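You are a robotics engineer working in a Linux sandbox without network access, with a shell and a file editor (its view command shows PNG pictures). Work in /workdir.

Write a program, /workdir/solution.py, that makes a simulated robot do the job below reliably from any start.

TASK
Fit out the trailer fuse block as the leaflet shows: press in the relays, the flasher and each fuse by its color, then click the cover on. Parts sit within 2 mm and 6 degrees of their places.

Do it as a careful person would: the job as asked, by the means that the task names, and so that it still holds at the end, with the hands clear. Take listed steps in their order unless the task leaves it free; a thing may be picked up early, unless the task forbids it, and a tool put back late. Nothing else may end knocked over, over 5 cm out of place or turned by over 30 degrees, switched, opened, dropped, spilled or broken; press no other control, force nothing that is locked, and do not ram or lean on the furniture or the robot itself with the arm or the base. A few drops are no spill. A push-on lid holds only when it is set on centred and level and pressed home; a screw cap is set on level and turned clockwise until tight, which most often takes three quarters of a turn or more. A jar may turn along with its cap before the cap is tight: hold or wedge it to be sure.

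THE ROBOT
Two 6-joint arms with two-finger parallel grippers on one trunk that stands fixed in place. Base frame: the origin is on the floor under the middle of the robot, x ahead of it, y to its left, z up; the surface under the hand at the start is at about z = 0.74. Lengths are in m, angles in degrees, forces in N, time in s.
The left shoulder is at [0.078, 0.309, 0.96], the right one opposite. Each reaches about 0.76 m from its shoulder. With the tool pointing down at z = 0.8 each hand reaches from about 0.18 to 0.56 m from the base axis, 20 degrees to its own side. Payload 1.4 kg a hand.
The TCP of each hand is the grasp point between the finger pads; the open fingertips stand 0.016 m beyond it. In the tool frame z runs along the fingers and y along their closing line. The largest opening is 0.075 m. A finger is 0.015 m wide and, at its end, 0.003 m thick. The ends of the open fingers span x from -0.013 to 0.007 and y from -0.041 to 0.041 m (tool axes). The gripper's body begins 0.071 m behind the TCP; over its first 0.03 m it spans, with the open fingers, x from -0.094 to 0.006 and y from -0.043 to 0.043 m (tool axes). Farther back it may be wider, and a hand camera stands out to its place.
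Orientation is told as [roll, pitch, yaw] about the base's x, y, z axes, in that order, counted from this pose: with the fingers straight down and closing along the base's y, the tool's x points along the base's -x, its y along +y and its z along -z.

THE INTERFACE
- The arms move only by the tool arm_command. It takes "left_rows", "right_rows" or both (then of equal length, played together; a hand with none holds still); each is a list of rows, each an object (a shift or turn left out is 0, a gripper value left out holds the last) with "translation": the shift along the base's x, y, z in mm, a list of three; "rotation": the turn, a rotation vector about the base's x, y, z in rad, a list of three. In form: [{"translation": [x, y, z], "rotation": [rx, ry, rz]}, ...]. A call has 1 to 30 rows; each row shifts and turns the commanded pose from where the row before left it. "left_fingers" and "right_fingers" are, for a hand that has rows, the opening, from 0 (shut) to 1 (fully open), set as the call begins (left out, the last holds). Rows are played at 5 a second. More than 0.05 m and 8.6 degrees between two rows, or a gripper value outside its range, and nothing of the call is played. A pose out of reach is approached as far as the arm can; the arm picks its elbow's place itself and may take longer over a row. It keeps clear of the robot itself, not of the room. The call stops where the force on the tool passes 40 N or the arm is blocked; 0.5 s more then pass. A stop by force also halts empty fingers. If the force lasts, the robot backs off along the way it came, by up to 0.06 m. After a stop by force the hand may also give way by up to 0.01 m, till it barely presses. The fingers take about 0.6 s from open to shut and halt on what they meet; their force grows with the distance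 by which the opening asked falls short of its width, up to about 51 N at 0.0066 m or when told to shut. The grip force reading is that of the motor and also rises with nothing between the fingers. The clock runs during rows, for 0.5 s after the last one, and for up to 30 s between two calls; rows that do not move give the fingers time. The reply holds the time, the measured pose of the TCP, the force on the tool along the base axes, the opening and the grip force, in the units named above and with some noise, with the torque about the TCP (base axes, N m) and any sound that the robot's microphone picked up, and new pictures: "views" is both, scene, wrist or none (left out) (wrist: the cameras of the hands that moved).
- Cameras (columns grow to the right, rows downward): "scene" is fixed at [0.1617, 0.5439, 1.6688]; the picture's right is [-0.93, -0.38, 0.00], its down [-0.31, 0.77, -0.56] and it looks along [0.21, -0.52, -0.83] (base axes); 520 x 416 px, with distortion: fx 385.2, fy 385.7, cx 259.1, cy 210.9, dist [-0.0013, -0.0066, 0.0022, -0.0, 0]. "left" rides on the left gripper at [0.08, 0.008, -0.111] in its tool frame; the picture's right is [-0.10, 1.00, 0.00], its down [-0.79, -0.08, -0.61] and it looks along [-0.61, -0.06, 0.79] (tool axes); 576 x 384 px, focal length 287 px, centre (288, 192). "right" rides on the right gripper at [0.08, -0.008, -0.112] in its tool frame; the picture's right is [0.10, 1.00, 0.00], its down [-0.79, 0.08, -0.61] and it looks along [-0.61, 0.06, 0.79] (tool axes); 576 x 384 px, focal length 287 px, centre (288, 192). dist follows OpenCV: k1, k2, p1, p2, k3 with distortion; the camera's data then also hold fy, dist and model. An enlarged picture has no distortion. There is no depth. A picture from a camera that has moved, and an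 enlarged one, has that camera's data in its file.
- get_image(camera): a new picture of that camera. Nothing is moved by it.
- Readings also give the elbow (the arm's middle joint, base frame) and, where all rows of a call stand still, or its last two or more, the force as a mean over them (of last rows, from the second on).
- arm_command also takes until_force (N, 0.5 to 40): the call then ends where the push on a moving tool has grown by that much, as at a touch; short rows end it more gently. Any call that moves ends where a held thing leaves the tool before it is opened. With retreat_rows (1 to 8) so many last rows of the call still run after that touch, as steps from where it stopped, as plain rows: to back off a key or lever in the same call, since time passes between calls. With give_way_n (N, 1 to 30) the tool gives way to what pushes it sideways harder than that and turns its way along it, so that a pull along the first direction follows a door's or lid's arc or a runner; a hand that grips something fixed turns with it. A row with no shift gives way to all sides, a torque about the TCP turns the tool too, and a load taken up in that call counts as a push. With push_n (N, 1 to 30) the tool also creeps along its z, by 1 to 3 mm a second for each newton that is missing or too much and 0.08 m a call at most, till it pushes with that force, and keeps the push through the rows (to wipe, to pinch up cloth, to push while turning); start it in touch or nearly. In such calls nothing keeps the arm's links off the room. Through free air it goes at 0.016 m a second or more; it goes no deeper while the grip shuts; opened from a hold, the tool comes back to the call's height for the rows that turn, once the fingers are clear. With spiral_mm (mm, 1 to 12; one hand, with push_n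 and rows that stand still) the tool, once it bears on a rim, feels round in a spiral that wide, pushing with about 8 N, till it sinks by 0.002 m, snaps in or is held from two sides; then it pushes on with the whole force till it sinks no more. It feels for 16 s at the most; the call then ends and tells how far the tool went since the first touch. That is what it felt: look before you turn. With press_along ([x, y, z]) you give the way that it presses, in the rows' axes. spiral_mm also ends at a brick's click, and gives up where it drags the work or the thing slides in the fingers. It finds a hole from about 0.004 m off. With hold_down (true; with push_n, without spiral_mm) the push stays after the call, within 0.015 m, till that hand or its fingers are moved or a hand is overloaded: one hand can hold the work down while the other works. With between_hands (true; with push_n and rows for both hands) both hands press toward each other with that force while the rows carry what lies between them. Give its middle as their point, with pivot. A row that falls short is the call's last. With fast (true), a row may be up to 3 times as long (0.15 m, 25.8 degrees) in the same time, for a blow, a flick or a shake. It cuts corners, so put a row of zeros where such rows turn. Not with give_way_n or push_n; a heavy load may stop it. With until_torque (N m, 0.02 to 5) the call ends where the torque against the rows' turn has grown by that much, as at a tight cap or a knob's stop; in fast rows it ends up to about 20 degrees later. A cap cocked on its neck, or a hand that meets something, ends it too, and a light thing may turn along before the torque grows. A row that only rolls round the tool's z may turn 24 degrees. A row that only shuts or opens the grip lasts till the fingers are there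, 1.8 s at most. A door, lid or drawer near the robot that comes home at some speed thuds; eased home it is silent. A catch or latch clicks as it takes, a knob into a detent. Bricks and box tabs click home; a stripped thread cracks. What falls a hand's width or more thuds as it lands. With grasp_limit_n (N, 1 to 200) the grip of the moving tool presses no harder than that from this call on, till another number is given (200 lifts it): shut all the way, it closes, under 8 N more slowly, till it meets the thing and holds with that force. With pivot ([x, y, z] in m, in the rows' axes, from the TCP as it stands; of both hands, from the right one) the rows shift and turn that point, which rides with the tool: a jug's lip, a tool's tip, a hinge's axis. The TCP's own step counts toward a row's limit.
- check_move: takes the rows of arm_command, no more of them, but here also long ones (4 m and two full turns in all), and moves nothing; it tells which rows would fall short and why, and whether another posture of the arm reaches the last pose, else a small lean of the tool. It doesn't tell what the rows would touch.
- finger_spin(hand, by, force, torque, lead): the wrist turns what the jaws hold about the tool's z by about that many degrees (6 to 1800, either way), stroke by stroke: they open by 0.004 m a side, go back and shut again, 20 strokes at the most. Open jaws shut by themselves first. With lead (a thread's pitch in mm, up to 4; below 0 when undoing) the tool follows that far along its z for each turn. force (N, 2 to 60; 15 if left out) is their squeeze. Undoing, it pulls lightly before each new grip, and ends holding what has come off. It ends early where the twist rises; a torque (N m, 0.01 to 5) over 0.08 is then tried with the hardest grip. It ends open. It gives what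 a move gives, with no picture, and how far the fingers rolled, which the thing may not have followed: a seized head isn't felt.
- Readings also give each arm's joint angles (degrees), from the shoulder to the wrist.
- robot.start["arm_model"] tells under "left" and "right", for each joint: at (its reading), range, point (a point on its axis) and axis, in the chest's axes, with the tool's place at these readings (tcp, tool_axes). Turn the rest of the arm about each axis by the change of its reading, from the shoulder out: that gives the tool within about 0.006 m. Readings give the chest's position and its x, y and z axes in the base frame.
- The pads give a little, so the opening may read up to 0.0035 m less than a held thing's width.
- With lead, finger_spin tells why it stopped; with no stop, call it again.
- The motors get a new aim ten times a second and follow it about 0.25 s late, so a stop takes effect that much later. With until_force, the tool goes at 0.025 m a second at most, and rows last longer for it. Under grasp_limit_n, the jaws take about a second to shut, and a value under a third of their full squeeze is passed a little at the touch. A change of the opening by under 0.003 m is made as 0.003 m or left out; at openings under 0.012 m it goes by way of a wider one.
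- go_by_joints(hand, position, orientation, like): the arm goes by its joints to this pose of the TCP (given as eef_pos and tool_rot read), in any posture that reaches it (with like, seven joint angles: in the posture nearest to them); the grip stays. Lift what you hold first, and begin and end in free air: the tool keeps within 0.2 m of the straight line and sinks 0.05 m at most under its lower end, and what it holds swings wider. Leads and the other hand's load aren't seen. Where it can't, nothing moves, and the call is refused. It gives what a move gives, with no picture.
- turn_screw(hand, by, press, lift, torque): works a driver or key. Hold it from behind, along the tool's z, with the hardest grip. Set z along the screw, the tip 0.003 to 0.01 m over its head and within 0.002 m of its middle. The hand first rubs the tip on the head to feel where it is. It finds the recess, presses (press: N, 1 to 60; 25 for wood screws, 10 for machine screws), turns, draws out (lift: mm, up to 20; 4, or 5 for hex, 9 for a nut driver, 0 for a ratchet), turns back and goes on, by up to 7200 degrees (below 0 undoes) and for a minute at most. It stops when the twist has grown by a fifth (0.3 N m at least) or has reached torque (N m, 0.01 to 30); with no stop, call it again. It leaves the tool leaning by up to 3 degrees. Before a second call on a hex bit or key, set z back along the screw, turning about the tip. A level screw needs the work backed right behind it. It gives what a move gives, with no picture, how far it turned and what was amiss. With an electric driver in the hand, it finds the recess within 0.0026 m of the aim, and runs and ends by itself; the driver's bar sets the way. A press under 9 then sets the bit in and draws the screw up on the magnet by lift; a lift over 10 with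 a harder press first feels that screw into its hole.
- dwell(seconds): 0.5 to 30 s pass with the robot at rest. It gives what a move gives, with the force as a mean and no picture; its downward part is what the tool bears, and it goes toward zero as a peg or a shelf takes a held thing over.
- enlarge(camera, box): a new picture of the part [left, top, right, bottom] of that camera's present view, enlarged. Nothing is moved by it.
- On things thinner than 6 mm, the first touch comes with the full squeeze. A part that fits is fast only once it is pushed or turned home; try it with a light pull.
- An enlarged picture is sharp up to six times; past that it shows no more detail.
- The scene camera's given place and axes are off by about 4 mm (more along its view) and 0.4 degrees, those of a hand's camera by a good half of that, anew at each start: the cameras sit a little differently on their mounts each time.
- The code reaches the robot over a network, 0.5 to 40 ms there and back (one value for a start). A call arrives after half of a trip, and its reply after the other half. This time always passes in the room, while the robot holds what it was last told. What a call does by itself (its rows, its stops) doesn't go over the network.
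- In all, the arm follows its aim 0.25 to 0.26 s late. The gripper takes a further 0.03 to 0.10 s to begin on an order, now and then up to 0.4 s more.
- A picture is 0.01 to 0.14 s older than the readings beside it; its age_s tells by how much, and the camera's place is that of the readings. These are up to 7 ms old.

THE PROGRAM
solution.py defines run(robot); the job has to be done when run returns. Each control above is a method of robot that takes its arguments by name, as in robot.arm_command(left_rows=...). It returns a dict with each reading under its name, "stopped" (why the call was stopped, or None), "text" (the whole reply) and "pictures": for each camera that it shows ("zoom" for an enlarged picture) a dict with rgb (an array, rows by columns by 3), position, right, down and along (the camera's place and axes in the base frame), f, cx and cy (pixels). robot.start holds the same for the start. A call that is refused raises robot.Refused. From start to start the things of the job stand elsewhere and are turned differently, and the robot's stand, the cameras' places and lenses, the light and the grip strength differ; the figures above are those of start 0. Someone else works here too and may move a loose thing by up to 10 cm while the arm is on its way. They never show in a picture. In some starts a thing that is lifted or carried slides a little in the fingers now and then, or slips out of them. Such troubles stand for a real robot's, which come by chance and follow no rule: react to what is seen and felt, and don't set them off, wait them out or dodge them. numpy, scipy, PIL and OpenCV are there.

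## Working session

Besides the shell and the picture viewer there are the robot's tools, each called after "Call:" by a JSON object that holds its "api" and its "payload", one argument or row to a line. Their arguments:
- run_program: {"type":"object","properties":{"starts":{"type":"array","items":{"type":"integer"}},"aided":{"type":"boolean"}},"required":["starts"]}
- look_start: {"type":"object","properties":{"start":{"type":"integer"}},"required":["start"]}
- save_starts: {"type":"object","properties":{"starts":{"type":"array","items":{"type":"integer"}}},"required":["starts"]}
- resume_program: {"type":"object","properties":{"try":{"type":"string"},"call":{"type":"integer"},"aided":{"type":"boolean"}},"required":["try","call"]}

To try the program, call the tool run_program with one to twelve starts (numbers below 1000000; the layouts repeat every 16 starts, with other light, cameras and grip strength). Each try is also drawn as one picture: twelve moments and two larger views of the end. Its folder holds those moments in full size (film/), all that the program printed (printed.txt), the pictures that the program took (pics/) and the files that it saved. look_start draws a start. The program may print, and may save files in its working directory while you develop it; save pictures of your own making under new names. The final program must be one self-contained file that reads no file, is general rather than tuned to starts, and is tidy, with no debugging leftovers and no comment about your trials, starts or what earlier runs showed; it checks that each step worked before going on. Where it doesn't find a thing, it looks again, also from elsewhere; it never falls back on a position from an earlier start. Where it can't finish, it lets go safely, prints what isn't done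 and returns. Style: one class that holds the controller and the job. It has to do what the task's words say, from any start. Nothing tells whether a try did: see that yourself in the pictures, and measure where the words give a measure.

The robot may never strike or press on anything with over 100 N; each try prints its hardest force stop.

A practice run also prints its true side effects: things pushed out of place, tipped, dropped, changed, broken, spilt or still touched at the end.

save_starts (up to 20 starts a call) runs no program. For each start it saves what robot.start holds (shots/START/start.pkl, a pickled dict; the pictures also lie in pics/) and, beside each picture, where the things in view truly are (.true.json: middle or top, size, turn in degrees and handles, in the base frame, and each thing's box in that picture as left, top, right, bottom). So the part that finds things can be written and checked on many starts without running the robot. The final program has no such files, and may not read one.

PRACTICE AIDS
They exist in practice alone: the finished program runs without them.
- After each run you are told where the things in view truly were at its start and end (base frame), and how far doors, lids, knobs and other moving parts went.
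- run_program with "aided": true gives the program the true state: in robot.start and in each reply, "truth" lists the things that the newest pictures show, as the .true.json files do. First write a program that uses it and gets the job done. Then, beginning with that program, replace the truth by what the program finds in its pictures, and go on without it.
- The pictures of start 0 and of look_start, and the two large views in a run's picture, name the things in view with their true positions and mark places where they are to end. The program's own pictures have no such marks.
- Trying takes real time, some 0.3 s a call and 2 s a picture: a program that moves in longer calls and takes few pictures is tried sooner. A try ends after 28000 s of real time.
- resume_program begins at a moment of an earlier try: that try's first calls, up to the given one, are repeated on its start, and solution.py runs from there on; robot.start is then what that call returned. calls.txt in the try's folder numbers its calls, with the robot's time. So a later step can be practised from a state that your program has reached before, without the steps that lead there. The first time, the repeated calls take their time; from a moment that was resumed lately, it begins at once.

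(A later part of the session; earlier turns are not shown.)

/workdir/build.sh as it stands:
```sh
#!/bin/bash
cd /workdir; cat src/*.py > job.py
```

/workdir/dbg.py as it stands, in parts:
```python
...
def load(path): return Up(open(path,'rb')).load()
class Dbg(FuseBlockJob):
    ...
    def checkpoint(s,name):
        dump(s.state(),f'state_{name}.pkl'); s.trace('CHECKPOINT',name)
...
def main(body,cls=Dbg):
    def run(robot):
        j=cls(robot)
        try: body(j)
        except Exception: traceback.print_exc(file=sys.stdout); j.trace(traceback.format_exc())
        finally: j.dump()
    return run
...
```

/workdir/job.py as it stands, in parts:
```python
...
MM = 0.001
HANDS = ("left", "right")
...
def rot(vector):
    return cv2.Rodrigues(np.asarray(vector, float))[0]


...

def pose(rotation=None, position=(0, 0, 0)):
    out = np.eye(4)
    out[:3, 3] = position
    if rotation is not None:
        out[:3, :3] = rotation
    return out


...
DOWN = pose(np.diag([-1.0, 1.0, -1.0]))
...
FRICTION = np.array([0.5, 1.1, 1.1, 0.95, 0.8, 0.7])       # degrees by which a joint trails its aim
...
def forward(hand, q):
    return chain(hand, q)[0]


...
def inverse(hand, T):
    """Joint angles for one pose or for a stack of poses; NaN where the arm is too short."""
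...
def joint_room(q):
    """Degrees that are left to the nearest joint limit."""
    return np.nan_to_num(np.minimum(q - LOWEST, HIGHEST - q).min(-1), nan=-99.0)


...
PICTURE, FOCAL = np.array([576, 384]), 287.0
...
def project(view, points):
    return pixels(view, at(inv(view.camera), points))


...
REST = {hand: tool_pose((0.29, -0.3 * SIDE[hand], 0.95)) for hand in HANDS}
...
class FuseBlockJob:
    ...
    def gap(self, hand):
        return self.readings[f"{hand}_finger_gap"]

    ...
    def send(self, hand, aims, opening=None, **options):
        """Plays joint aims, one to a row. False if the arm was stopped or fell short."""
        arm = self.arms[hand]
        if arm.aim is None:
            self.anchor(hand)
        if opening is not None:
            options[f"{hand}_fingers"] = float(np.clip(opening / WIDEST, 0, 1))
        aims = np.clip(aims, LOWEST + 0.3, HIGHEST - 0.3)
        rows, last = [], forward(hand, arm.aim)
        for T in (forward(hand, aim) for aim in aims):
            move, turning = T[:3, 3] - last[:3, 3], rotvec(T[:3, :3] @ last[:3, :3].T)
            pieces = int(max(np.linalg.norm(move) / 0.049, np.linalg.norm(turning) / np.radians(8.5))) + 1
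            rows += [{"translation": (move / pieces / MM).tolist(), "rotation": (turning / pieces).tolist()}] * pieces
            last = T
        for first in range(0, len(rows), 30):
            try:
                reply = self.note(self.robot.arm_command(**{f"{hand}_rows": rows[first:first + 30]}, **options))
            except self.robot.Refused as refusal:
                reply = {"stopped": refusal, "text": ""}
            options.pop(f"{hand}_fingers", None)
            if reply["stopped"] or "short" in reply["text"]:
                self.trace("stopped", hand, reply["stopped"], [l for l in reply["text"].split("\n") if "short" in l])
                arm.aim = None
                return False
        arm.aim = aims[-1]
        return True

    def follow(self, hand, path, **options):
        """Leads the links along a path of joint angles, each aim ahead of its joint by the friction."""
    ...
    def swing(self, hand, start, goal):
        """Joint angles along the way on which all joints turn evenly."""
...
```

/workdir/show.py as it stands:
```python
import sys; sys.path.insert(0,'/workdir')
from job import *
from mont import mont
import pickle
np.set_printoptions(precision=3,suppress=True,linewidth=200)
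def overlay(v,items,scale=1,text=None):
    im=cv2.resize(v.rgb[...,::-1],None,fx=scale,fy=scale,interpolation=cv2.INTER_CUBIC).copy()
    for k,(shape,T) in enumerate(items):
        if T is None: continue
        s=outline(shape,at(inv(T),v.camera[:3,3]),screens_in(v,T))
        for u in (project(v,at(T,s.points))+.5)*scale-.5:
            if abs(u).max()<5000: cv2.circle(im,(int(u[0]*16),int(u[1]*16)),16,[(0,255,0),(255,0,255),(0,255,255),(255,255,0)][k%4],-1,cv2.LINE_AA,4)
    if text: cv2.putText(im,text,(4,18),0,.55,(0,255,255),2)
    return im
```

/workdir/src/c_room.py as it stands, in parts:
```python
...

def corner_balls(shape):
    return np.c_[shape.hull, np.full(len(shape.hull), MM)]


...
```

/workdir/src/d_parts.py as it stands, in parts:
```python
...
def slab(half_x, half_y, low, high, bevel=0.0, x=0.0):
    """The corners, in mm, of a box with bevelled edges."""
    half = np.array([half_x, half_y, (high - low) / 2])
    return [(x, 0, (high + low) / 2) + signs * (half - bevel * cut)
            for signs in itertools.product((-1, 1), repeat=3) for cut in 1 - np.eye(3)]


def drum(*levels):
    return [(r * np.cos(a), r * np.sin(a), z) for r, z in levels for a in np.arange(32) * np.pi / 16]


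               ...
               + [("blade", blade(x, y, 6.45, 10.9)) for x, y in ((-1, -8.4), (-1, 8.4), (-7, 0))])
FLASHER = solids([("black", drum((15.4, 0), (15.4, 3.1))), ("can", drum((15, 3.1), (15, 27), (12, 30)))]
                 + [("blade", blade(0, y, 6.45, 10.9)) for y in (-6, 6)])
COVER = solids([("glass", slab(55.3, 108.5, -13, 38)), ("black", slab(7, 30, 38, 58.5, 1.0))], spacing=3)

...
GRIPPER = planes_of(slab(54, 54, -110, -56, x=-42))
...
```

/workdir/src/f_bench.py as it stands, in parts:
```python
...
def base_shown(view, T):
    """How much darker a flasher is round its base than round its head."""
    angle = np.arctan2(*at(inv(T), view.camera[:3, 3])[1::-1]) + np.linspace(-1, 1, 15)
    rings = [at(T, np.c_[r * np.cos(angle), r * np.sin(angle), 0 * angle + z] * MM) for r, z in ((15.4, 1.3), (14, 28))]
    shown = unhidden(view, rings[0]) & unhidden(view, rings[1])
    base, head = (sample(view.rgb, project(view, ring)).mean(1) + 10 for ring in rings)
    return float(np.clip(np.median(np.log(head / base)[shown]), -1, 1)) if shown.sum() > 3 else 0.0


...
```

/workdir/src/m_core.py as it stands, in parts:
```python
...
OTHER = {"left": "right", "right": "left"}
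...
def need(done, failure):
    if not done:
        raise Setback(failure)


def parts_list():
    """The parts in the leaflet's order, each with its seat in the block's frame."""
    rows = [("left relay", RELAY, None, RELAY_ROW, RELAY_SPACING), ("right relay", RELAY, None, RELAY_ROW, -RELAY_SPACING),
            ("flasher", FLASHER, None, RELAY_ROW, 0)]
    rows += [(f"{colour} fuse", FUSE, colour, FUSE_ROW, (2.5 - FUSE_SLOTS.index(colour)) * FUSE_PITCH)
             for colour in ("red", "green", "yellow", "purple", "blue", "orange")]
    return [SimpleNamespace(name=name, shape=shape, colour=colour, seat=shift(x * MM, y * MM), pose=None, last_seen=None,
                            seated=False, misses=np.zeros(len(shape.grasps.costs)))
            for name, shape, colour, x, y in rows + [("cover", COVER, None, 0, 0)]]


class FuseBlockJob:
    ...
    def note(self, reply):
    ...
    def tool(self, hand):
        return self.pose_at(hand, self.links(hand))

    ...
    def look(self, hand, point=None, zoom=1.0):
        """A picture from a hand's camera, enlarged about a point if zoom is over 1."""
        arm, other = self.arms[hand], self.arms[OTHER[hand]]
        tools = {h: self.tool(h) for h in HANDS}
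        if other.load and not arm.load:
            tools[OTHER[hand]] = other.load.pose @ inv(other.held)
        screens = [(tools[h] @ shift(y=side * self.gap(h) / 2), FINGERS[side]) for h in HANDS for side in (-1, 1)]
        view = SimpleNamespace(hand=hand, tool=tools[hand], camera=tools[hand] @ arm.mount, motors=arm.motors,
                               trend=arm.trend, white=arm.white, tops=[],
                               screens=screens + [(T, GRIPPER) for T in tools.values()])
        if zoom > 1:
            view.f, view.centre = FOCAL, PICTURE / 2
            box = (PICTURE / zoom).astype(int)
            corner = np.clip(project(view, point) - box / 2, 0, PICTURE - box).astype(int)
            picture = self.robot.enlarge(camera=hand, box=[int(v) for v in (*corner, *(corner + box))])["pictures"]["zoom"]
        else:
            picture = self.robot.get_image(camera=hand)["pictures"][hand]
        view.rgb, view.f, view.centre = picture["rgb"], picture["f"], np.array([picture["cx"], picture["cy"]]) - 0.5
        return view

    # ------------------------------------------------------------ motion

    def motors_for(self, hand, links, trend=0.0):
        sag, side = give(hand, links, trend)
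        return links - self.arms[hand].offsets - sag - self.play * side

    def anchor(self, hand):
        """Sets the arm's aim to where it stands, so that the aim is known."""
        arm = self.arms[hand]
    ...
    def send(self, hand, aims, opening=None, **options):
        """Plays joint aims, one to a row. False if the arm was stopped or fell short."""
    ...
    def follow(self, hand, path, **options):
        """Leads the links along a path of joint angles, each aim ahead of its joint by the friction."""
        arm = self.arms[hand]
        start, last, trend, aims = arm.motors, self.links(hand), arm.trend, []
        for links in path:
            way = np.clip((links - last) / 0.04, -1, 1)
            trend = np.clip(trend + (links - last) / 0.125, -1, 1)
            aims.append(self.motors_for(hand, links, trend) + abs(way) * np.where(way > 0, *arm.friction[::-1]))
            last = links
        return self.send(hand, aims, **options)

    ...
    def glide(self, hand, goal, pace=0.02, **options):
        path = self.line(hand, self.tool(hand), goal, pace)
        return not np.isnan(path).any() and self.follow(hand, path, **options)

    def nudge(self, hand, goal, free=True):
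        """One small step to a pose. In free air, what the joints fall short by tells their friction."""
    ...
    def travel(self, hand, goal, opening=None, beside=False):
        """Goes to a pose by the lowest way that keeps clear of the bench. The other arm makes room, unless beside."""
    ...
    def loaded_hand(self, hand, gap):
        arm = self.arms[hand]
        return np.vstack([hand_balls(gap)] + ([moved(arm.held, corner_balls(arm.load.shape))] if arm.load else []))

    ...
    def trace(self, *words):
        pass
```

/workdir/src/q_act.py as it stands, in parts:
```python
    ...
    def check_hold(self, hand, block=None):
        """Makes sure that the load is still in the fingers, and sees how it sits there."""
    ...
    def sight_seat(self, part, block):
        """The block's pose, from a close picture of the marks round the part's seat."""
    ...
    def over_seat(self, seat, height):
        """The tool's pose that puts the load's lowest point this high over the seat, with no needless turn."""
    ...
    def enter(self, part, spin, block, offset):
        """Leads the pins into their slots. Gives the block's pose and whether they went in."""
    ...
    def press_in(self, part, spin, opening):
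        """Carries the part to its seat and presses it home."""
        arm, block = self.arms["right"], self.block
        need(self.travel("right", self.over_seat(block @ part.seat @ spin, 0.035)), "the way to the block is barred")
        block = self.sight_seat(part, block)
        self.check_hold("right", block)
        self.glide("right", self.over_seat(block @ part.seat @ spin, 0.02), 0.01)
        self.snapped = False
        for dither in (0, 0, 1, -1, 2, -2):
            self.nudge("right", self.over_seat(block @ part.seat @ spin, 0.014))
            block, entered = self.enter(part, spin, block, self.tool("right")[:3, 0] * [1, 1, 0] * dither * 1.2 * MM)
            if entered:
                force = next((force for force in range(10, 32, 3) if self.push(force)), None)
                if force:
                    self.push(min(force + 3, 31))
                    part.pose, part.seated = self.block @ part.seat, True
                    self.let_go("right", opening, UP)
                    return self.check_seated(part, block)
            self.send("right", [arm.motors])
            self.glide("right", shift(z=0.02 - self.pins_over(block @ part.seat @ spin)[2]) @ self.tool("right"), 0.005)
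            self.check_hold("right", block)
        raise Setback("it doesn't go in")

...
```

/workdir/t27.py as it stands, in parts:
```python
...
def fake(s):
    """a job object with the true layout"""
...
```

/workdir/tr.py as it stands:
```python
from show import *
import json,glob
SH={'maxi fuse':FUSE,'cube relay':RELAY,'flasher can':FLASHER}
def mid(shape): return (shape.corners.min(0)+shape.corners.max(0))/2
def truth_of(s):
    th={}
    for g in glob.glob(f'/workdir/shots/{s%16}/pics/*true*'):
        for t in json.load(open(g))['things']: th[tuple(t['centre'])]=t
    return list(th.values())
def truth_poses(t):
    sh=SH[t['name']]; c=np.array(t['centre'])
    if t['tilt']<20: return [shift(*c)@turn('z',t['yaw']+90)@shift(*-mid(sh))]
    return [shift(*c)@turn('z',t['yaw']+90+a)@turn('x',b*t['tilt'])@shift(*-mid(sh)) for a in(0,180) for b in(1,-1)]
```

```bash
cd /workdir; python3 - <<'E'
import re
def sub(f,a,b,n=1):
    s=open(f).read(); assert s.count(a)>=1,(f,a); open(f,'w').write(s.replace(a,b) if n==0 else s.replace(a,b,n))
sub('src/d_parts.py','slab(55.3, 108.5, -13, 38)), ("black", slab(7, 30, 38, 58.5, 1.0))','slab(55.5, 108.5, -13, 37)), ("black", slab(6.6, 29.8, 37, 59, 1.4))')
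sub('src/d_parts.py','drum((15.4, 0), (15.4, 3.1))','drum((15.2, 0), (15.2, 3.1))')
sub('src/f_bench.py','((15.4, 1.3), (14, 28))','((15.2, 1.3), (14, 28))')
sub('src/m_core.py','("cover", COVER, None, 0, 0)','("cover", COVER, None, 0.8, 0)')
sub('src/c_room.py','''def corner_balls(shape):
    return np.c_[shape.hull, np.full(len(shape.hull), MM)]''','''def part_balls(shape):
    points = np.vstack([shape.hull, shape.points[shape.piece == 0][::6]]) if shape is COVER else shape.hull
    return np.c_[points, np.full(len(points), MM)]''')
sub('src/m_core.py','corner_balls','part_balls',0)
sub('src/m_core.py','''        """Leads the links along a path of joint angles, each aim ahead of its joint by the friction."""
        arm = self.arms[hand]
        start, last, trend, aims = arm.motors, self.links(hand), arm.trend, []
        for links in path:''','''        """Leads the links along a path of joint angles, each aim ahead of its joint by the friction."""
        arm = self.arms[hand]
        last, trend, aims = self.links(hand), arm.trend, []
        final = path[-1] - np.vstack([last, path])[-2]
        fast = abs(final).max() > 4
        for links in [*path[:-1], *(path[-1] - np.outer((0.4, 0.12, 0) if fast else (0,), final))]:''')
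sub('src/m_core.py','return self.send(hand, aims, **options)','return self.send(hand, aims + aims[-1:] * fast, **options)')
sub('src/m_core.py','''        arm, other = self.arms[hand], self.arms[OTHER[hand]]
        tools = {h: self.tool(h) for h in HANDS}
''','''        arm, other = self.arms[hand], self.arms[OTHER[hand]]
        for _ in range(4):
            before = arm.motors
            if zoom > 1:
                wide = SimpleNamespace(camera=self.tool(hand) @ arm.mount, f=FOCAL, centre=PICTURE / 2)
                size = (PICTURE / zoom).astype(int)
                corner = np.clip(project(wide, point) - size / 2, 0, PICTURE - size).astype(int)
                reply = self.robot.enlarge(camera=hand, box=[int(v) for v in (*corner, *(corner + size))])
            else:
                reply = self.robot.get_image(camera=hand)
            picture = self.note(reply)["pictures"]["zoom" if zoom > 1 else hand]
            if abs(arm.motors - before).max() < 0.5:
                break
            self.trace("still moving", (arm.motors - before).round(2))
        tools = {h: self.tool(h) for h in HANDS}
''')
s=open('src/m_core.py').read()
a=s.index('        view = SimpleNamespace(hand=hand, tool=tools[hand]'); b=s.index('    # ------------------------------------------------------------ motion')
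s=s[:a]+'''        return SimpleNamespace(hand=hand, tool=tools[hand], camera=tools[hand] @ arm.mount, motors=arm.motors,
                               trend=arm.trend, white=arm.white, tops=[], rgb=picture["rgb"], f=picture["f"],
                               centre=np.array([picture["cx"], picture["cy"]]) - 0.5,
                               screens=screens + [(T, GRIPPER) for T in tools.values()])

'''+s[b:]
open('src/m_core.py','w').write(s)
sub('src/q_act.py','''        arm, block = self.arms["right"], self.block
        need(self.travel("right", self.over_seat(block @ part.seat @ spin, 0.035)), "the way to the block is barred")
        block = self.sight_seat(part, block)
        self.check_hold("right", block)
        self.glide("right", self.over_seat(block @ part.seat @ spin, 0.02), 0.01)
        self.snapped = False
        for dither in (0, 0, 1, -1, 2, -2):
            self.nudge("right", self.over_seat(block @ part.seat @ spin, 0.014))
            block, entered = self.enter(part, spin, block, self.tool("right")[:3, 0] * [1, 1, 0] * dither * 1.2 * MM)''','''        arm, block = self.arms["right"], self.block
        hover, search = (0.06, 2.5 * MM) if part.shape is COVER else (0.035, 1.2 * MM)
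        need(self.travel("right", self.over_seat(block @ part.seat @ spin, hover)), "the way to the block is barred")
        block = self.sight_seat(part, block)
        self.check_hold("right", block)
        for height in np.arange(hover - 0.008, 0.018, -0.007):
            self.nudge("right", self.over_seat(block @ part.seat @ spin, height))
        self.snapped = False
        for dither in (0, 0, 1, -1, 2, -2):
            self.nudge("right", self.over_seat(block @ part.seat @ spin, 0.014))
            block, entered = self.enter(part, spin, block, self.tool("right")[:3, 0] * [1, 1, 0] * dither * search)''')
E
./build.sh; grep -n "get_image\|enlarge" runs/019_start52/calls.txt | head -3; cat t29.py | head -40; ls runs/019_start52 | head -30
```

```text
5:5 4.7 s get_image
7:7 7.0 s get_image
8:8 7.0 s get_image
from dbg import *
from show import overlay,mont
from tr import mid
ims=[]
for s,c,col,P in((53,80,'purple',(.383,.005,.763)),(57,80,'red',(.465,-.135,.763))):
    v=[v for v in load(f'runs/019_start{s}/views.pkl') if v.call==c][0]; part=SimpleNamespace(shape=FUSE,colour=col)
    pt={53:[.379,.008,.758],57:[.466,-.134,.758]}[s]
    f=recognise(v,part,np.array(pt),.022)
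    T=shift(*P)@shift(*-mid(FUSE)); g=track(v,part,T,doubt_of(6,4),.015)
    print(f and (f.rating,mm(f.pose)),g and (g.rating,mm(g.pose),g.strain))
    ims+=[overlay(v,[(FUSE,x.pose)] if x else [],1) for x in(f,g)]
    rest=shift(z=.758); h=at(rest,FUSE.middle)[2]; place=shift(*on_plane(v,project(v,np.array(pt)),h)[:2])
    print([(y,round(float(m[0]),1)) for y,m in zip(range(0,180,6),match_outline(v,FUSE,[place@turn('z',y)@rest for y in range(0,180,6)],.022))])
mont(ims,4,.6)
calls.txt
film
film.png
pics
printed.txt
solution.py
state_bench.pkl
state_c_0.pkl
state_end.pkl
state_over.pkl
trace.txt
views.pkl
```

```bash
cd /workdir; python3 t29.py; cat > solution.py <<'E'
import sys; sys.path.insert(0,'/workdir')
from dbg import *
class Full(Dbg):
    def learn_bench(s):
        s.checkpoint('cal'); super().learn_bench(); s.checkpoint('bench')
    def fit(s,p):
        if not p.seated: super().fit(p); s.checkpoint(p.name.split()[0]); 
run=main(lambda j:j.run(),Full)
E
cp solution.py sol_full.py
```

```text
(np.float64(0.6582587219104641), [380.3, 10.2, 756.9, 0.2, 1.4, 5.6]) (np.float64(0.6337556266465469), [380.4, 10.1, 756.7, 0.1, 1.5, 5.5], np.float64(3.0699529193360653))
[(0, 3.1), (6, 3.8), (12, 2.8), (18, 1.9), (24, 1.6), (30, 0.4), (36, 0.4), (42, 0.5), (48, 0.1), (54, 0.1), (60, 0.4), (66, 0.3), (72, 0.6), (78, 1.0), (84, 1.2), (90, 1.7), (96, 1.4), (102, 1.2), (108, 0.8), (114, 0.6), (120, 0.3), (126, 0.1), (132, 0.0), (138, -0.1), (144, -0.0), (150, 0.5), (156, 0.6), (162, 1.1), (168, 1.7), (174, 1.7)]
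(np.float64(0.6928230232398795), [465.5, -131.9, 756.7, 6.8, -0.1, -179.4]) (np.float64(0.690476092234336), [465.7, -132.0, 756.1, -0.5, -4.0, 0.5], np.float64(1.43471295946642))
[(0, 3.6), (6, 3.6), (12, 1.5), (18, 0.8), (24, 0.7), (30, 0.4), (36, 0.2), (42, 0.2), (48, 0.3), (54, 0.4), (60, 0.5), (66, 0.6), (72, 0.9), (78, 1.3), (84, 1.6), (90, 1.9), (96, 1.7), (102, 1.4), (108, 0.7), (114, 0.8), (120, 0.3), (126, 0.3), (132, 0.0), (138, 0.0), (144, 0.0), (150, 0.5), (156, 0.6), (162, 0.7), (168, 1.8), (174, 2.5)]
```

View /workdir/v/a.png

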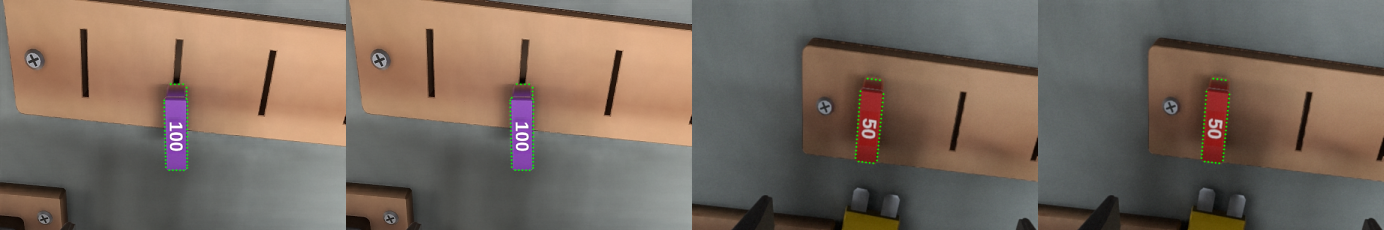

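Call:
{"api": "run_program", "payload": {
  "starts": [64,65,67,68],
  "aided": true
}}

```text
start 64: the program ran to its end; ended at 0 s after 0 calls; force stops 0; side effects: none; picture: runs/021_start64/film.png
truly, at the start (base frame, m): maxi fuse middle [0.415, -0.009, 0.763], turned -90.0 degrees; maxi fuse middle [0.48, 0.136, 0.744], turned -150.0 degrees; maxi fuse middle [0.337, -0.203, 0.744], turned 54.0 degrees; maxi fuse middle [0.366, -0.085, 0.744], turned -177.0 degrees; maxi fuse middle [0.356, 0.002, 0.744], turned -105.0 degrees; maxi fuse middle [0.415, -0.047, 0.763], turned -90.0 degrees; cube relay middle [0.573, 0.213, 0.754], turned -8.0 degrees; cube relay middle [0.535, 0.035, 0.765], turned -90.0 degrees; flasher can middle [0.621, -0.041, 0.755], turned -15.0 degrees; fuse cover middle [0.516, -0.555, 0.776], turned 70.0 degrees
truly, at the end (base frame, m): maxi fuse middle [0.415, -0.009, 0.763], turned -90.0 degrees; maxi fuse middle [0.48, 0.136, 0.744], turned -150.0 degrees; maxi fuse middle [0.337, -0.203, 0.744], turned 54.0 degrees; maxi fuse middle [0.366, -0.085, 0.744], turned -177.0 degrees; maxi fuse middle [0.356, 0.002, 0.744], turned -105.0 degrees; maxi fuse middle [0.415, -0.047, 0.763], turned -90.0 degrees; cube relay middle [0.573, 0.213, 0.754], turned -8.0 degrees; cube relay middle [0.535, 0.035, 0.765], turned -90.0 degrees; flasher can middle [0.621, -0.041, 0.755], turned -15.0 degrees; fuse cover middle [0.516, -0.555, 0.776], turned 70.0 degrees
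Traceback (most recent call last):
  File "/workdir/dbg.py", line 48, in run
    try: body(j)
         ~~~~^^^
  File "solution.py", line 8, in <lambda>
    run=main(lambda j:j.run(),Full)
                      ~~~~~^^
  File "/workdir/job.py", line 1927, in run
    self.get_ready()
    ~~~~~~~~~~~~~~^^
  File "/workdir/job.py", line 1908, in get_ready
    self.follow("left", self.swing("left", self.tool("left"), REST["left"]), opening=WIDEST)
    ~~~~~~~~~~~^^^^^^^^^^^^^^^^^^^^^^^^^^^^^^^^^^^^^^^^^^^^^^^^^^^^^^^^^^^^^^^^^^^^^^^^^^^^^
  File "/workdir/job.py", line 1141, in follow
    return self.send(hand, aims + aims[-1:] * fast, **options)
                                  ~~~~~~~~~~^~~~~~
TypeError: can't multiply sequence by non-int of type 'numpy.bool'
real 0 s

start 65: the program ran to its end; ended at 0 s after 0 calls; force stops 0; side effects: none; picture: runs/021_start65/film.png
truly, at the start (base frame, m): maxi fuse middle [0.302, 0.05, 0.744], turned -1.0 degrees; maxi fuse middle [0.301, 0.257, 0.744], turned 139.0 degrees; maxi fuse middle [0.365, 0.015, 0.763], turned -90.0 degrees; maxi fuse middle [0.285, 0.099, 0.744], turned -92.0 degrees; maxi fuse middle [0.316, 0.175, 0.744], turned -117.0 degrees; maxi fuse middle [0.311, -0.094, 0.744], turned -51.0 degrees; cube relay middle [0.529, 0.234, 0.754], turned 81.0 degrees; cube relay middle [0.415, 0.151, 0.754], turned 93.0 degrees; flasher can middle [0.389, -0.244, 0.755], turned -121.0 degrees; fuse cover middle [0.438, -0.386, 0.776], turned 10.0 degrees; fuse leaflet middle [0.703, 0.113, 0.873], turned -99.0 degrees
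truly, at the end (base frame, m): maxi fuse middle [0.302, 0.05, 0.744], turned -1.0 degrees; maxi fuse middle [0.301, 0.257, 0.744], turned 139.0 degrees; maxi fuse middle [0.365, 0.015, 0.763], turned -90.0 degrees; maxi fuse middle [0.285, 0.099, 0.744], turned -92.0 degrees; maxi fuse middle [0.316, 0.175, 0.744], turned -117.0 degrees; maxi fuse middle [0.311, -0.094, 0.744], turned -51.0 degrees; cube relay middle [0.529, 0.234, 0.754], turned 81.0 degrees; cube relay middle [0.415, 0.151, 0.754], turned 93.0 degrees; flasher can middle [0.389, -0.244, 0.755], turned -121.0 degrees; fuse cover middle [0.438, -0.386, 0.776], turned 10.0 degrees; fuse leaflet middle [0.703, 0.113, 0.873], turned -99.0 degrees
Traceback (most recent call last):
  File "/workdir/dbg.py", line 48, in run
    try: body(j)
         ~~~~^^^
  File "solution.py", line 8, in <lambda>
    run=main(lambda j:j.run(),Full)
                      ~~~~~^^
  File "/workdir/job.py", line 1927, in run
    self.get_ready()
    ~~~~~~~~~~~~~~^^
  File "/workdir/job.py", line 1908, in get_ready
    self.follow("left", self.swing("left", self.tool("left"), REST["left"]), opening=WIDEST)
    ~~~~~~~~~~~^^^^^^^^^^^^^^^^^^^^^^^^^^^^^^^^^^^^^^^^^^^^^^^^^^^^^^^^^^^^^^^^^^^^^^^^^^^^^
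  File "/workdir/job.py", line 1141, in follow
    return self.send(hand, aims + aims[-1:] * fast, **options)
                                  ~~~~~~~~~~^~~~~~
TypeError: can't multiply sequence by non-int of type 'numpy.bool'
real 0 s

start 67: the program ran to its end; ended at 0 s after 0 calls; force stops 0; side effects: none; picture: runs/021_start67/film.png
truly, at the start (base frame, m): maxi fuse middle [0.382, -0.115, 0.744], turned -8.0 degrees; maxi fuse middle [0.257, 0.098, 0.744], turned 33.0 degrees; maxi fuse middle [0.254, -0.113, 0.744], turned -154.0 degrees; maxi fuse middle [0.315, -0.021, 0.763], turned -90.0 degrees; maxi fuse middle [0.235, -0.041, 0.744], turned -65.0 degrees; maxi fuse middle [0.289, -0.264, 0.744], turned -60.0 degrees; cube relay middle [0.37, 0.074, 0.754], turned -163.0 degrees; cube relay middle [0.383, 0.012, 0.754], turned 22.0 degrees; flasher can middle [0.479, -0.034, 0.755], turned -22.0 degrees; fuse cover middle [0.364, -0.535, 0.776], turned 104.0 degrees; fuse leaflet middle [0.665, -0.033, 0.873], turned -96.0 degrees
truly, at the end (base frame, m): maxi fuse middle [0.382, -0.115, 0.744], turned -8.0 degrees; maxi fuse middle [0.257, 0.098, 0.744], turned 33.0 degrees; maxi fuse middle [0.254, -0.113, 0.744], turned -154.0 degrees; maxi fuse middle [0.315, -0.021, 0.763], turned -90.0 degrees; maxi fuse middle [0.235, -0.041, 0.744], turned -65.0 degrees; maxi fuse middle [0.289, -0.264, 0.744], turned -60.0 degrees; cube relay middle [0.37, 0.074, 0.754], turned -163.0 degrees; cube relay middle [0.383, 0.012, 0.754], turned 22.0 degrees; flasher can middle [0.479, -0.034, 0.755], turned -22.0 degrees; fuse cover middle [0.364, -0.535, 0.776], turned 104.0 degrees; fuse leaflet middle [0.665, -0.033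, 0.873], turned -96.0 degrees
Traceback (most recent call last):
  File "/workdir/dbg.py", line 48, in run
    try: body(j)
         ~~~~^^^
  File "solution.py", line 8, in <lambda>
    run=main(lambda j:j.run(),Full)
                      ~~~~~^^
  File "/workdir/job.py", line 1927, in run
    self.get_ready()
    ~~~~~~~~~~~~~~^^
  File "/workdir/job.py", line 1908, in get_ready
    self.follow("left", self.swing("left", self.tool("left"), REST["left"]), opening=WIDEST)
    ~~~~~~~~~~~^^^^^^^^^^^^^^^^^^^^^^^^^^^^^^^^^^^^^^^^^^^^^^^^^^^^^^^^^^^^^^^^^^^^^^^^^^^^^
  File "/workdir/job.py", line 1141, in follow
    return self.send(hand, aims + aims[-1:] * fast, **options)
                                  ~~~~~~~~~~^~~~~~
TypeError: can't multiply sequence by non-int of type 'numpy.bool'
real 0 s

start 68: the program ran to its end; ended at 0 s after 0 calls; force stops 0; side effects: none; picture: runs/021_start68/film.png
truly, at the start (base frame, m): maxi fuse middle [0.373, 0.107, 0.744], turned -95.0 degrees; maxi fuse middle [0.238, 0.266, 0.744], turned -180.0 degrees; maxi fuse middle [0.255, 0.054, 0.744], turned -159.0 degrees; maxi fuse middle [0.26, 0.118, 0.744], turned -106.0 degrees; maxi fuse middle [0.373, 0.22, 0.744], turned 110.0 degrees; maxi fuse middle [0.314, -0.063, 0.744], turned -28.0 degrees; cube relay middle [0.547, 0.243, 0.754], turned 91.0 degrees; cube relay middle [0.513, 0.177, 0.754], turned -100.0 degrees; flasher can middle [0.507, 0.09, 0.755], turned 75.0 degrees; fuse cover middle [0.392, -0.409, 0.776], turned -113.0 degrees; fuse leaflet middle [0.681, 0.178, 0.873], turned -89.0 degrees
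truly, at the end (base frame, m): maxi fuse middle [0.373, 0.107, 0.744], turned -95.0 degrees; maxi fuse middle [0.238, 0.266, 0.744], turned -180.0 degrees; maxi fuse middle [0.255, 0.054, 0.744], turned -159.0 degrees; maxi fuse middle [0.26, 0.118, 0.744], turned -106.0 degrees; maxi fuse middle [0.373, 0.22, 0.744], turned 110.0 degrees; maxi fuse middle [0.314, -0.063, 0.744], turned -28.0 degrees; cube relay middle [0.547, 0.243, 0.754], turned 91.0 degrees; cube relay middle [0.513, 0.177, 0.754], turned -100.0 degrees; flasher can middle [0.507, 0.09, 0.755], turned 75.0 degrees; fuse cover middle [0.392, -0.409, 0.776], turned -113.0 degrees; fuse leaflet middle [0.681, 0.178, 0.873], turned -89.0 degrees
Traceback (most recent call last):
  File "/workdir/dbg.py", line 48, in run
    try: body(j)
         ~~~~^^^
  File "solution.py", line 8, in <lambda>
    run=main(lambda j:j.run(),Full)
                      ~~~~~^^
  File "/workdir/job.py", line 1927, in run
    self.get_ready()
    ~~~~~~~~~~~~~~^^
  File "/workdir/job.py", line 1908, in get_ready
    self.follow("left", self.swing("left", self.tool("left"), REST["left"]), opening=WIDEST)
    ~~~~~~~~~~~^^^^^^^^^^^^^^^^^^^^^^^^^^^^^^^^^^^^^^^^^^^^^^^^^^^^^^^^^^^^^^^^^^^^^^^^^^^^^
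  File "/workdir/job.py", line 1141, in follow
    return self.send(hand, aims + aims[-1:] * fast, **options)
                                  ~~~~~~~~~~^~~~~~
TypeError: can't multiply sequence by non-int of type 'numpy.bool'
real 0 s
```

```bash
cd /workdir; sed -i 's/fast = abs(final).max() > 4/fast = int(abs(final).max() > 4)/' src/m_core.py; ./build.sh; cat t27.py; cat tr.py; python3 -c "
import pickle;s=pickle.load(open('shots/0/start.pkl','rb'));print({k:(v if k not in('pictures','arm_model','text') else '..') for k,v in s.items()})"
```

```text
from tr import *
import time,sys
def fake(s):
    """a job object with the true layout"""
    d=[d for d in sorted(glob.glob('runs/01[47]_*')) if int(d.split('start')[1])%16==s]
    th=truth_of(s); rob=SimpleNamespace(start=pickle.load(open(f'shots/{s}/start.pkl','rb')))
    j=FuseBlockJob(rob)
    k={0:3,1:1,2:3,3:0,4:1,5:2,6:1,7:1,8:1,9:4,10:1,11:1,12:0,13:2,14:0,15:4}
    B=BL[s]; j.block=shift(*B,.777); j.leaflet=j.block@shift(.14,.24,-.037)
    j.racks=[box(j.block@shift(x,y,-.028),sz) for (x,y),sz in zip(((-.135,.24),(-.015,.266)),RACK_SIZES)]
    for t in th:
        if 'leaf' in t['name']: continue
        sh=SH.get(t['name'],COVER); p=[p for p in j.parts if p.shape is sh and p.pose is None][0]
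        p.all=[shift(*t['centre'][:2],.74)@turn('z',t['yaw']+90)] if sh is COVER else truth_poses(t)
        p.pose=p.all[0]
    return j
BL={8:(.446,-.18),10:(.496,-.18),13:(.496,-.13),11:(.496,-.18)}
for d in glob.glob('runs/01[457]_*/state_end.pkl'):
    S=pickle.load(open(d,'rb')); 
    if S.get('block') is not None: BL[int(d.split('start')[1].split('/')[0])%16]=(round((S['block'][0,3]-.396)/.05)*.05+.396,round((S['block'][1,3]+.08)/.05)*.05-.08)
if __name__=='__main__':

  for s in map(int,sys.argv[1:]):
    j=fake(s); o=[]; t0=time.time()
    for p in j.parts:
        r=[]
        for T in p.all[:2] if p.shape is not RELAY else p.all:
            p.pose=T; c=j.plan_pick(p); r.append('%.0f%s'%(c[0],c[1][0]))
        o.append(p.name[:2]+':'+','.join(r)); p.pose=j.block@p.seat; p.seated=True
    print(s,*o,'%.0fs'%(time.time()-t0),flush=True)
from show import *
import json,glob
SH={'maxi fuse':FUSE,'cube relay':RELAY,'flasher can':FLASHER}
def mid(shape): return (shape.corners.min(0)+shape.corners.max(0))/2
def truth_of(s):
    th={}
    for g in glob.glob(f'/workdir/shots/{s%16}/pics/*true*'):
        for t in json.load(open(g))['things']: th[tuple(t['centre'])]=t
    return list(th.values())
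def truth_poses(t):
    sh=SH[t['name']]; c=np.array(t['centre'])
    if t['tilt']<20: return [shift(*c)@turn('z',t['yaw']+90)@shift(*-mid(sh))]
    return [shift(*c)@turn('z',t['yaw']+90+a)@turn('x',b*t['tilt'])@shift(*-mid(sh)) for a in(0,180) for b in(1,-1)]
{'stopped': None, 'text': '..', 'clock': 0.0, 'left_eef_pos': [0.2754, 0.4417, 0.9631], 'left_tool_rot': [0.4, 0.8, 0.6], 'left_wrist_force': [-0.4, -0.2, -0.2], 'left_ft_torque': [0.01, 0.0, 0.04], 'left_finger_gap': 0.075, 'left_grasp_force': 0.2, 'left_joint angles': [-28.3, 5.8, 0.0, 102.5, 72.2, 90.8, -27.7], 'left_elbow': [0.1009, 0.3219, 1.2228], 'right_eef_pos': [0.2976, -0.1516, 0.9654], 'right_tool_rot': [0.8, 0.2, 0.5], 'right_wrist_force': [-1.4, 0.8, 0.3], 'right_ft_torque': [0.0, 0.0, -0.01], 'right_finger_gap': 0.075, 'right_grasp_force': 0.1, 'right_joint angles': [27.5, 10.0, 0.0, 97.1, 72.7, 89.3, 27.0], 'right_elbow': [0.1178, -0.2699, 1.22], 'chest position': [0.0001, -0.0001, 0.96], 'chest axes': [[1.0, 0.0, 0.0], [0.0, 1.0, 0.0], [0.0, 0.0, 1.0]], 'pictures': '..', 'arm_model': '..'}
```

```bash
cd /workdir; cat > mock.py <<'E'
"""kinematic stand-in: exercises the logic without pictures. usage: mock.py variant layouts..."""
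import sys,time,pickle,traceback
import job
from job import *
import t27
np.set_printoptions(precision=4,suppress=True,linewidth=220)
class Rob:
    class Refused(Exception): pass
    def __init__(s,st):
        s.q={h:np.delete(st[h+'_joint angles'],2) for h in HANDS}; s.aim={h:forward(h,s.q[h]) for h in HANDS}; s.gap={h:.075 for h in HANDS}; s.t=0; s.start=s.reply()
    def reply(s,text=''):
        r=dict(stopped=None,text=text,clock=s.t)
        for h in HANDS:
            T=forward(h,s.q[h]); r.update({h+'_eef_pos':T[:3,3],h+'_tool_rot':Rotation.from_matrix((T@DOWN)[:3,:3]).as_euler('xyz',degrees=True),h+'_joint angles':np.insert(s.q[h],2,0),h+'_finger_gap':s.gap[h],h+'_wrist_force':[0,0,0]})
        return r
    def go_by_joints(s,hand,position,orientation):
        s.aim[hand]=pose(Rotation.from_euler('xyz',orientation,degrees=True).as_matrix(),position)@DOWN; return s.reply()
    def arm_command(s,**k):
        for h in HANDS:
            if h+'_fingers' in k: s.gap[h]=k[h+'_fingers']*.075 or s.j.arms[h].width-.001
            for row in k.get(h+'_rows',[]):
                T=s.aim[h]; s.aim[h]=T=pose(rot(row['rotation'])@T[:3,:3],T[:3,3]+np.array(row['translation'])*MM); a=inverse(h,T); s.t+=.2
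                if not joint_room(a)>-.01: return s.reply('falls short')
                s.q[h]=a-np.clip(a-s.q[h],-FRICTION,FRICTION)
        s.t+=.5; return s.reply()
    def get_image(s,camera): return dict(s.reply(),pictures={k:dict(rgb=np.zeros((384,576,3),np.uint8),f=287,cx=288,cy=192) for k in(camera,'zoom')})
    def enlarge(s,camera,box): return s.get_image(camera)
job.track=lambda v,p,T,d,r: SimpleNamespace(pose=T,rating=.7)
job.recognise=lambda v,p,pt,r: None
class J(FuseBlockJob):
    def trace(s,*w):
        print('t%.0f'%s.robot.t,*w,file=s.tf,flush=True)
        if w[0] in('plan','meeting','staging'): s.log.append(w[0][0]+(('%.0f'%w[2]+w[3][0]) if w[0]=='plan' else '%.0f'%w[1]))
        if w[0] in('SETBACK','stopped'): s.log.append('!'+str(w[2])[:22])
    def sight_seat(s,p,b): return s.block
    def push(s,f): return f>=13
    def search(s,p):
        p.n=getattr(p,'n',0)+1
        if p.n>2: raise LookupError('lost')
        p.pose=p.was
    def pick(s,p): p.was=p.pose; super().pick(p)
    def fit(s,p): s.log.append('| '+p.name[:3]); super().fit(p)
    def get_ready(s):
        for h in HANDS: s.follow(h,s.swing(h,s.tool(h),REST[h]))
if __name__=='__main__':
  var=int(sys.argv[1])
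  for L in map(int,sys.argv[2:]):
    f=t27.fake(L); r=Rob(f.robot.start); j=J(r); r.j=j; j.tf=open(f'v/mock{L}.txt','w'); j.log=[]
    j.block,j.leaflet,j.racks,j.parts=f.block,f.leaflet,f.racks,f.parts
    for p in j.parts: p.pose=p.all[var%len(p.all)]
    t0=time.time()
    import io,contextlib
    o=io.StringIO()
    try:
        with contextlib.redirect_stdout(o): j.run()
    except Exception: traceback.print_exc()
    print(L,*j.log,o.getvalue().splitlines()[-1:],'sim %.0f real %.0f'%(r.t,time.time()-t0),flush=True)
E
export OMP_NUM_THREADS=1 OPENBLAS_NUM_THREADS=1; (timeout 500 python3 mock.py 0 0 1 2 3 4 5 6 7 > v/m0.txt 2>&1 &  timeout 500 python3 mock.py 0 8 9 10 11 12 13 14 15 > v/m1.txt 2>&1; wait); cut -c1-420 v/m0.txt v/m1.txt | head -60
```

```text
0 | lef p6l m2 | rig p1r | fla p9l m2 | red p0r | gre p4l m2 | yel p12r s6 p6l m2 | pur p4l m2 | blu p6l m2 | ora p0r | cov p1r ['All parts are pressed in and the cover is on.'] sim 403 real 33
1 | lef p6l m2 | rig p4l m2 | fla p6l m1 | red p11l minf s4 p4l m2 | gre p4l m2 | yel p0r | pur p6l m2 | blu p9l m2 | ora p6l m2 | cov p1r ['All parts are pressed in and the cover is on.'] sim 442 real 42
2 | lef p8l m3 | rig p6l minf s1 p0r | fla p4l m1 | red p6l m2 | gre p7l m4 | yel p16l m2 | pur p4l m2 | blu p6l m2 | ora p4l m2 | cov p2r ['All parts are pressed in and the cover is on.'] sim 455 real 30
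3 | lef p4l m2 | rig p4l m1 | fla p6l m2 | red p6l m2 | gre p5l m2 | yel p5l m2 | pur p0r | blu p8l m2 | ora p7l m2 | cov p1r ['All parts are pressed in and the cover is on.'] sim 432 real 38
4 | lef p4l m2 | rig p4l m2 | fla p4l m1 | red p4l m2 | gre p6l m2 | yel p5l m2 | pur p6l m2 | blu p4l m2 | ora p6l m2 | cov p1r ['All parts are pressed in and the cover is on.'] sim 454 real 45
5 | lef p4l m2 | rig p10l m4 | fla p4l m1 | red p10l minf s4 p4l m2 | gre p4l m2 | yel p5l m2 | pur p6l m2 | blu p4l m2 | ora p0r | cov p1r ['All parts are pressed in and the cover is on.'] sim 436 real 40
6 | lef p4l m2 | rig p0r | fla p5l m2 | red p5l m2 | gre p4l m2 | yel p11r s4 p4l m2 | pur p5l m2 | blu p4l m2 | ora p6l m2 | cov p1r ['All parts are pressed in and the cover is on.'] sim 457 real 54
7 | lef p4l m2 | rig p14l m4 | fla p4l m1 | red p11l minf s4 p4l m2 | gre p4l m2 | yel p6l m2 | pur p6l m2 | blu p6l m2 | ora p4l m2 | cov p1r ['All parts are pressed in and the cover is on.'] sim 472 real 44
8 | lef p6l m2 | rig p0r | fla p6l m2 | red p0r | gre p10l minf s4 p4l m2 | yel p5l m2 | pur p4l m2 | blu p4l m2 | ora p5l m2 | cov p1r ['All parts are pressed in and the cover is on.'] sim 416 real 51
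9 | lef p1r | rig p1r | fla p7r s2 p2r | red p11r s4 p4l m2 | gre p5l m2 | yel p0r | pur p4l m2 | blu p7l m2 | ora p8l m2 | cov p2r ['All parts are pressed in and the cover is on.'] sim 403 real 21
10 | lef p6l m2 | rig p7l m2 | fla p3r | red p4l m2 | gre p6l m2 | yel p11r s5 p5l m2 | pur p6l m2 | blu p4l m2 | ora p8l m2 | cov p1r ['All parts are pressed in and the cover is on.'] sim 452 real 37
11 | lef p6l m2 | rig p1r | fla p4l m2 | red p7l m2 | gre p4l m2 | yel p4l m2 | pur p10l minf s4 p4l m2 | blu p4l m2 | ora p6l m2 | cov p1r ['All parts are pressed in and the cover is on.'] sim 455 real 41
12 | lef p4l m2 | rig p19l minf s4 p4l m2 | fla p6l m2 | red p2r | gre p13l minf s4 p4l m2 | yel p5l m2 | pur pinfr !no grasp reaches it pinfr !no grasp reaches it pinfr !no grasp reaches it ['Not fitted: purple fuse, blue fuse, orange fuse, cover.'] sim 305 real 50
13 | lef p6l m2 | rig p8l m2 | fla p2r | red p4l m2 | gre p6l m2 | yel p9l m2 | pur p4l m2 | blu p5l m2 | ora p0r | cov p1r ['All parts are pressed in and the cover is on.'] sim 414 real 30
14 | lef p4l m2 | rig p6l m2 | fla p8r s3 p2r | red p2r | gre p5l m2 | yel p4l m2 | pur p6l m2 | blu p5l m2 | ora p2r | cov p1r ['All parts are pressed in and the cover is on.'] sim 394 real 57
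15 | lef p9l m4 | rig p1r | fla p8l m1 | red p4l m2 | gre p8l m2 | yel p8l m2 | pur p10l m2 | blu p4l m2 | ora p20r s4 p4l m2 | cov p10r s2 p2r ['All parts are pressed in and the cover is on.'] sim 487 real 21
```

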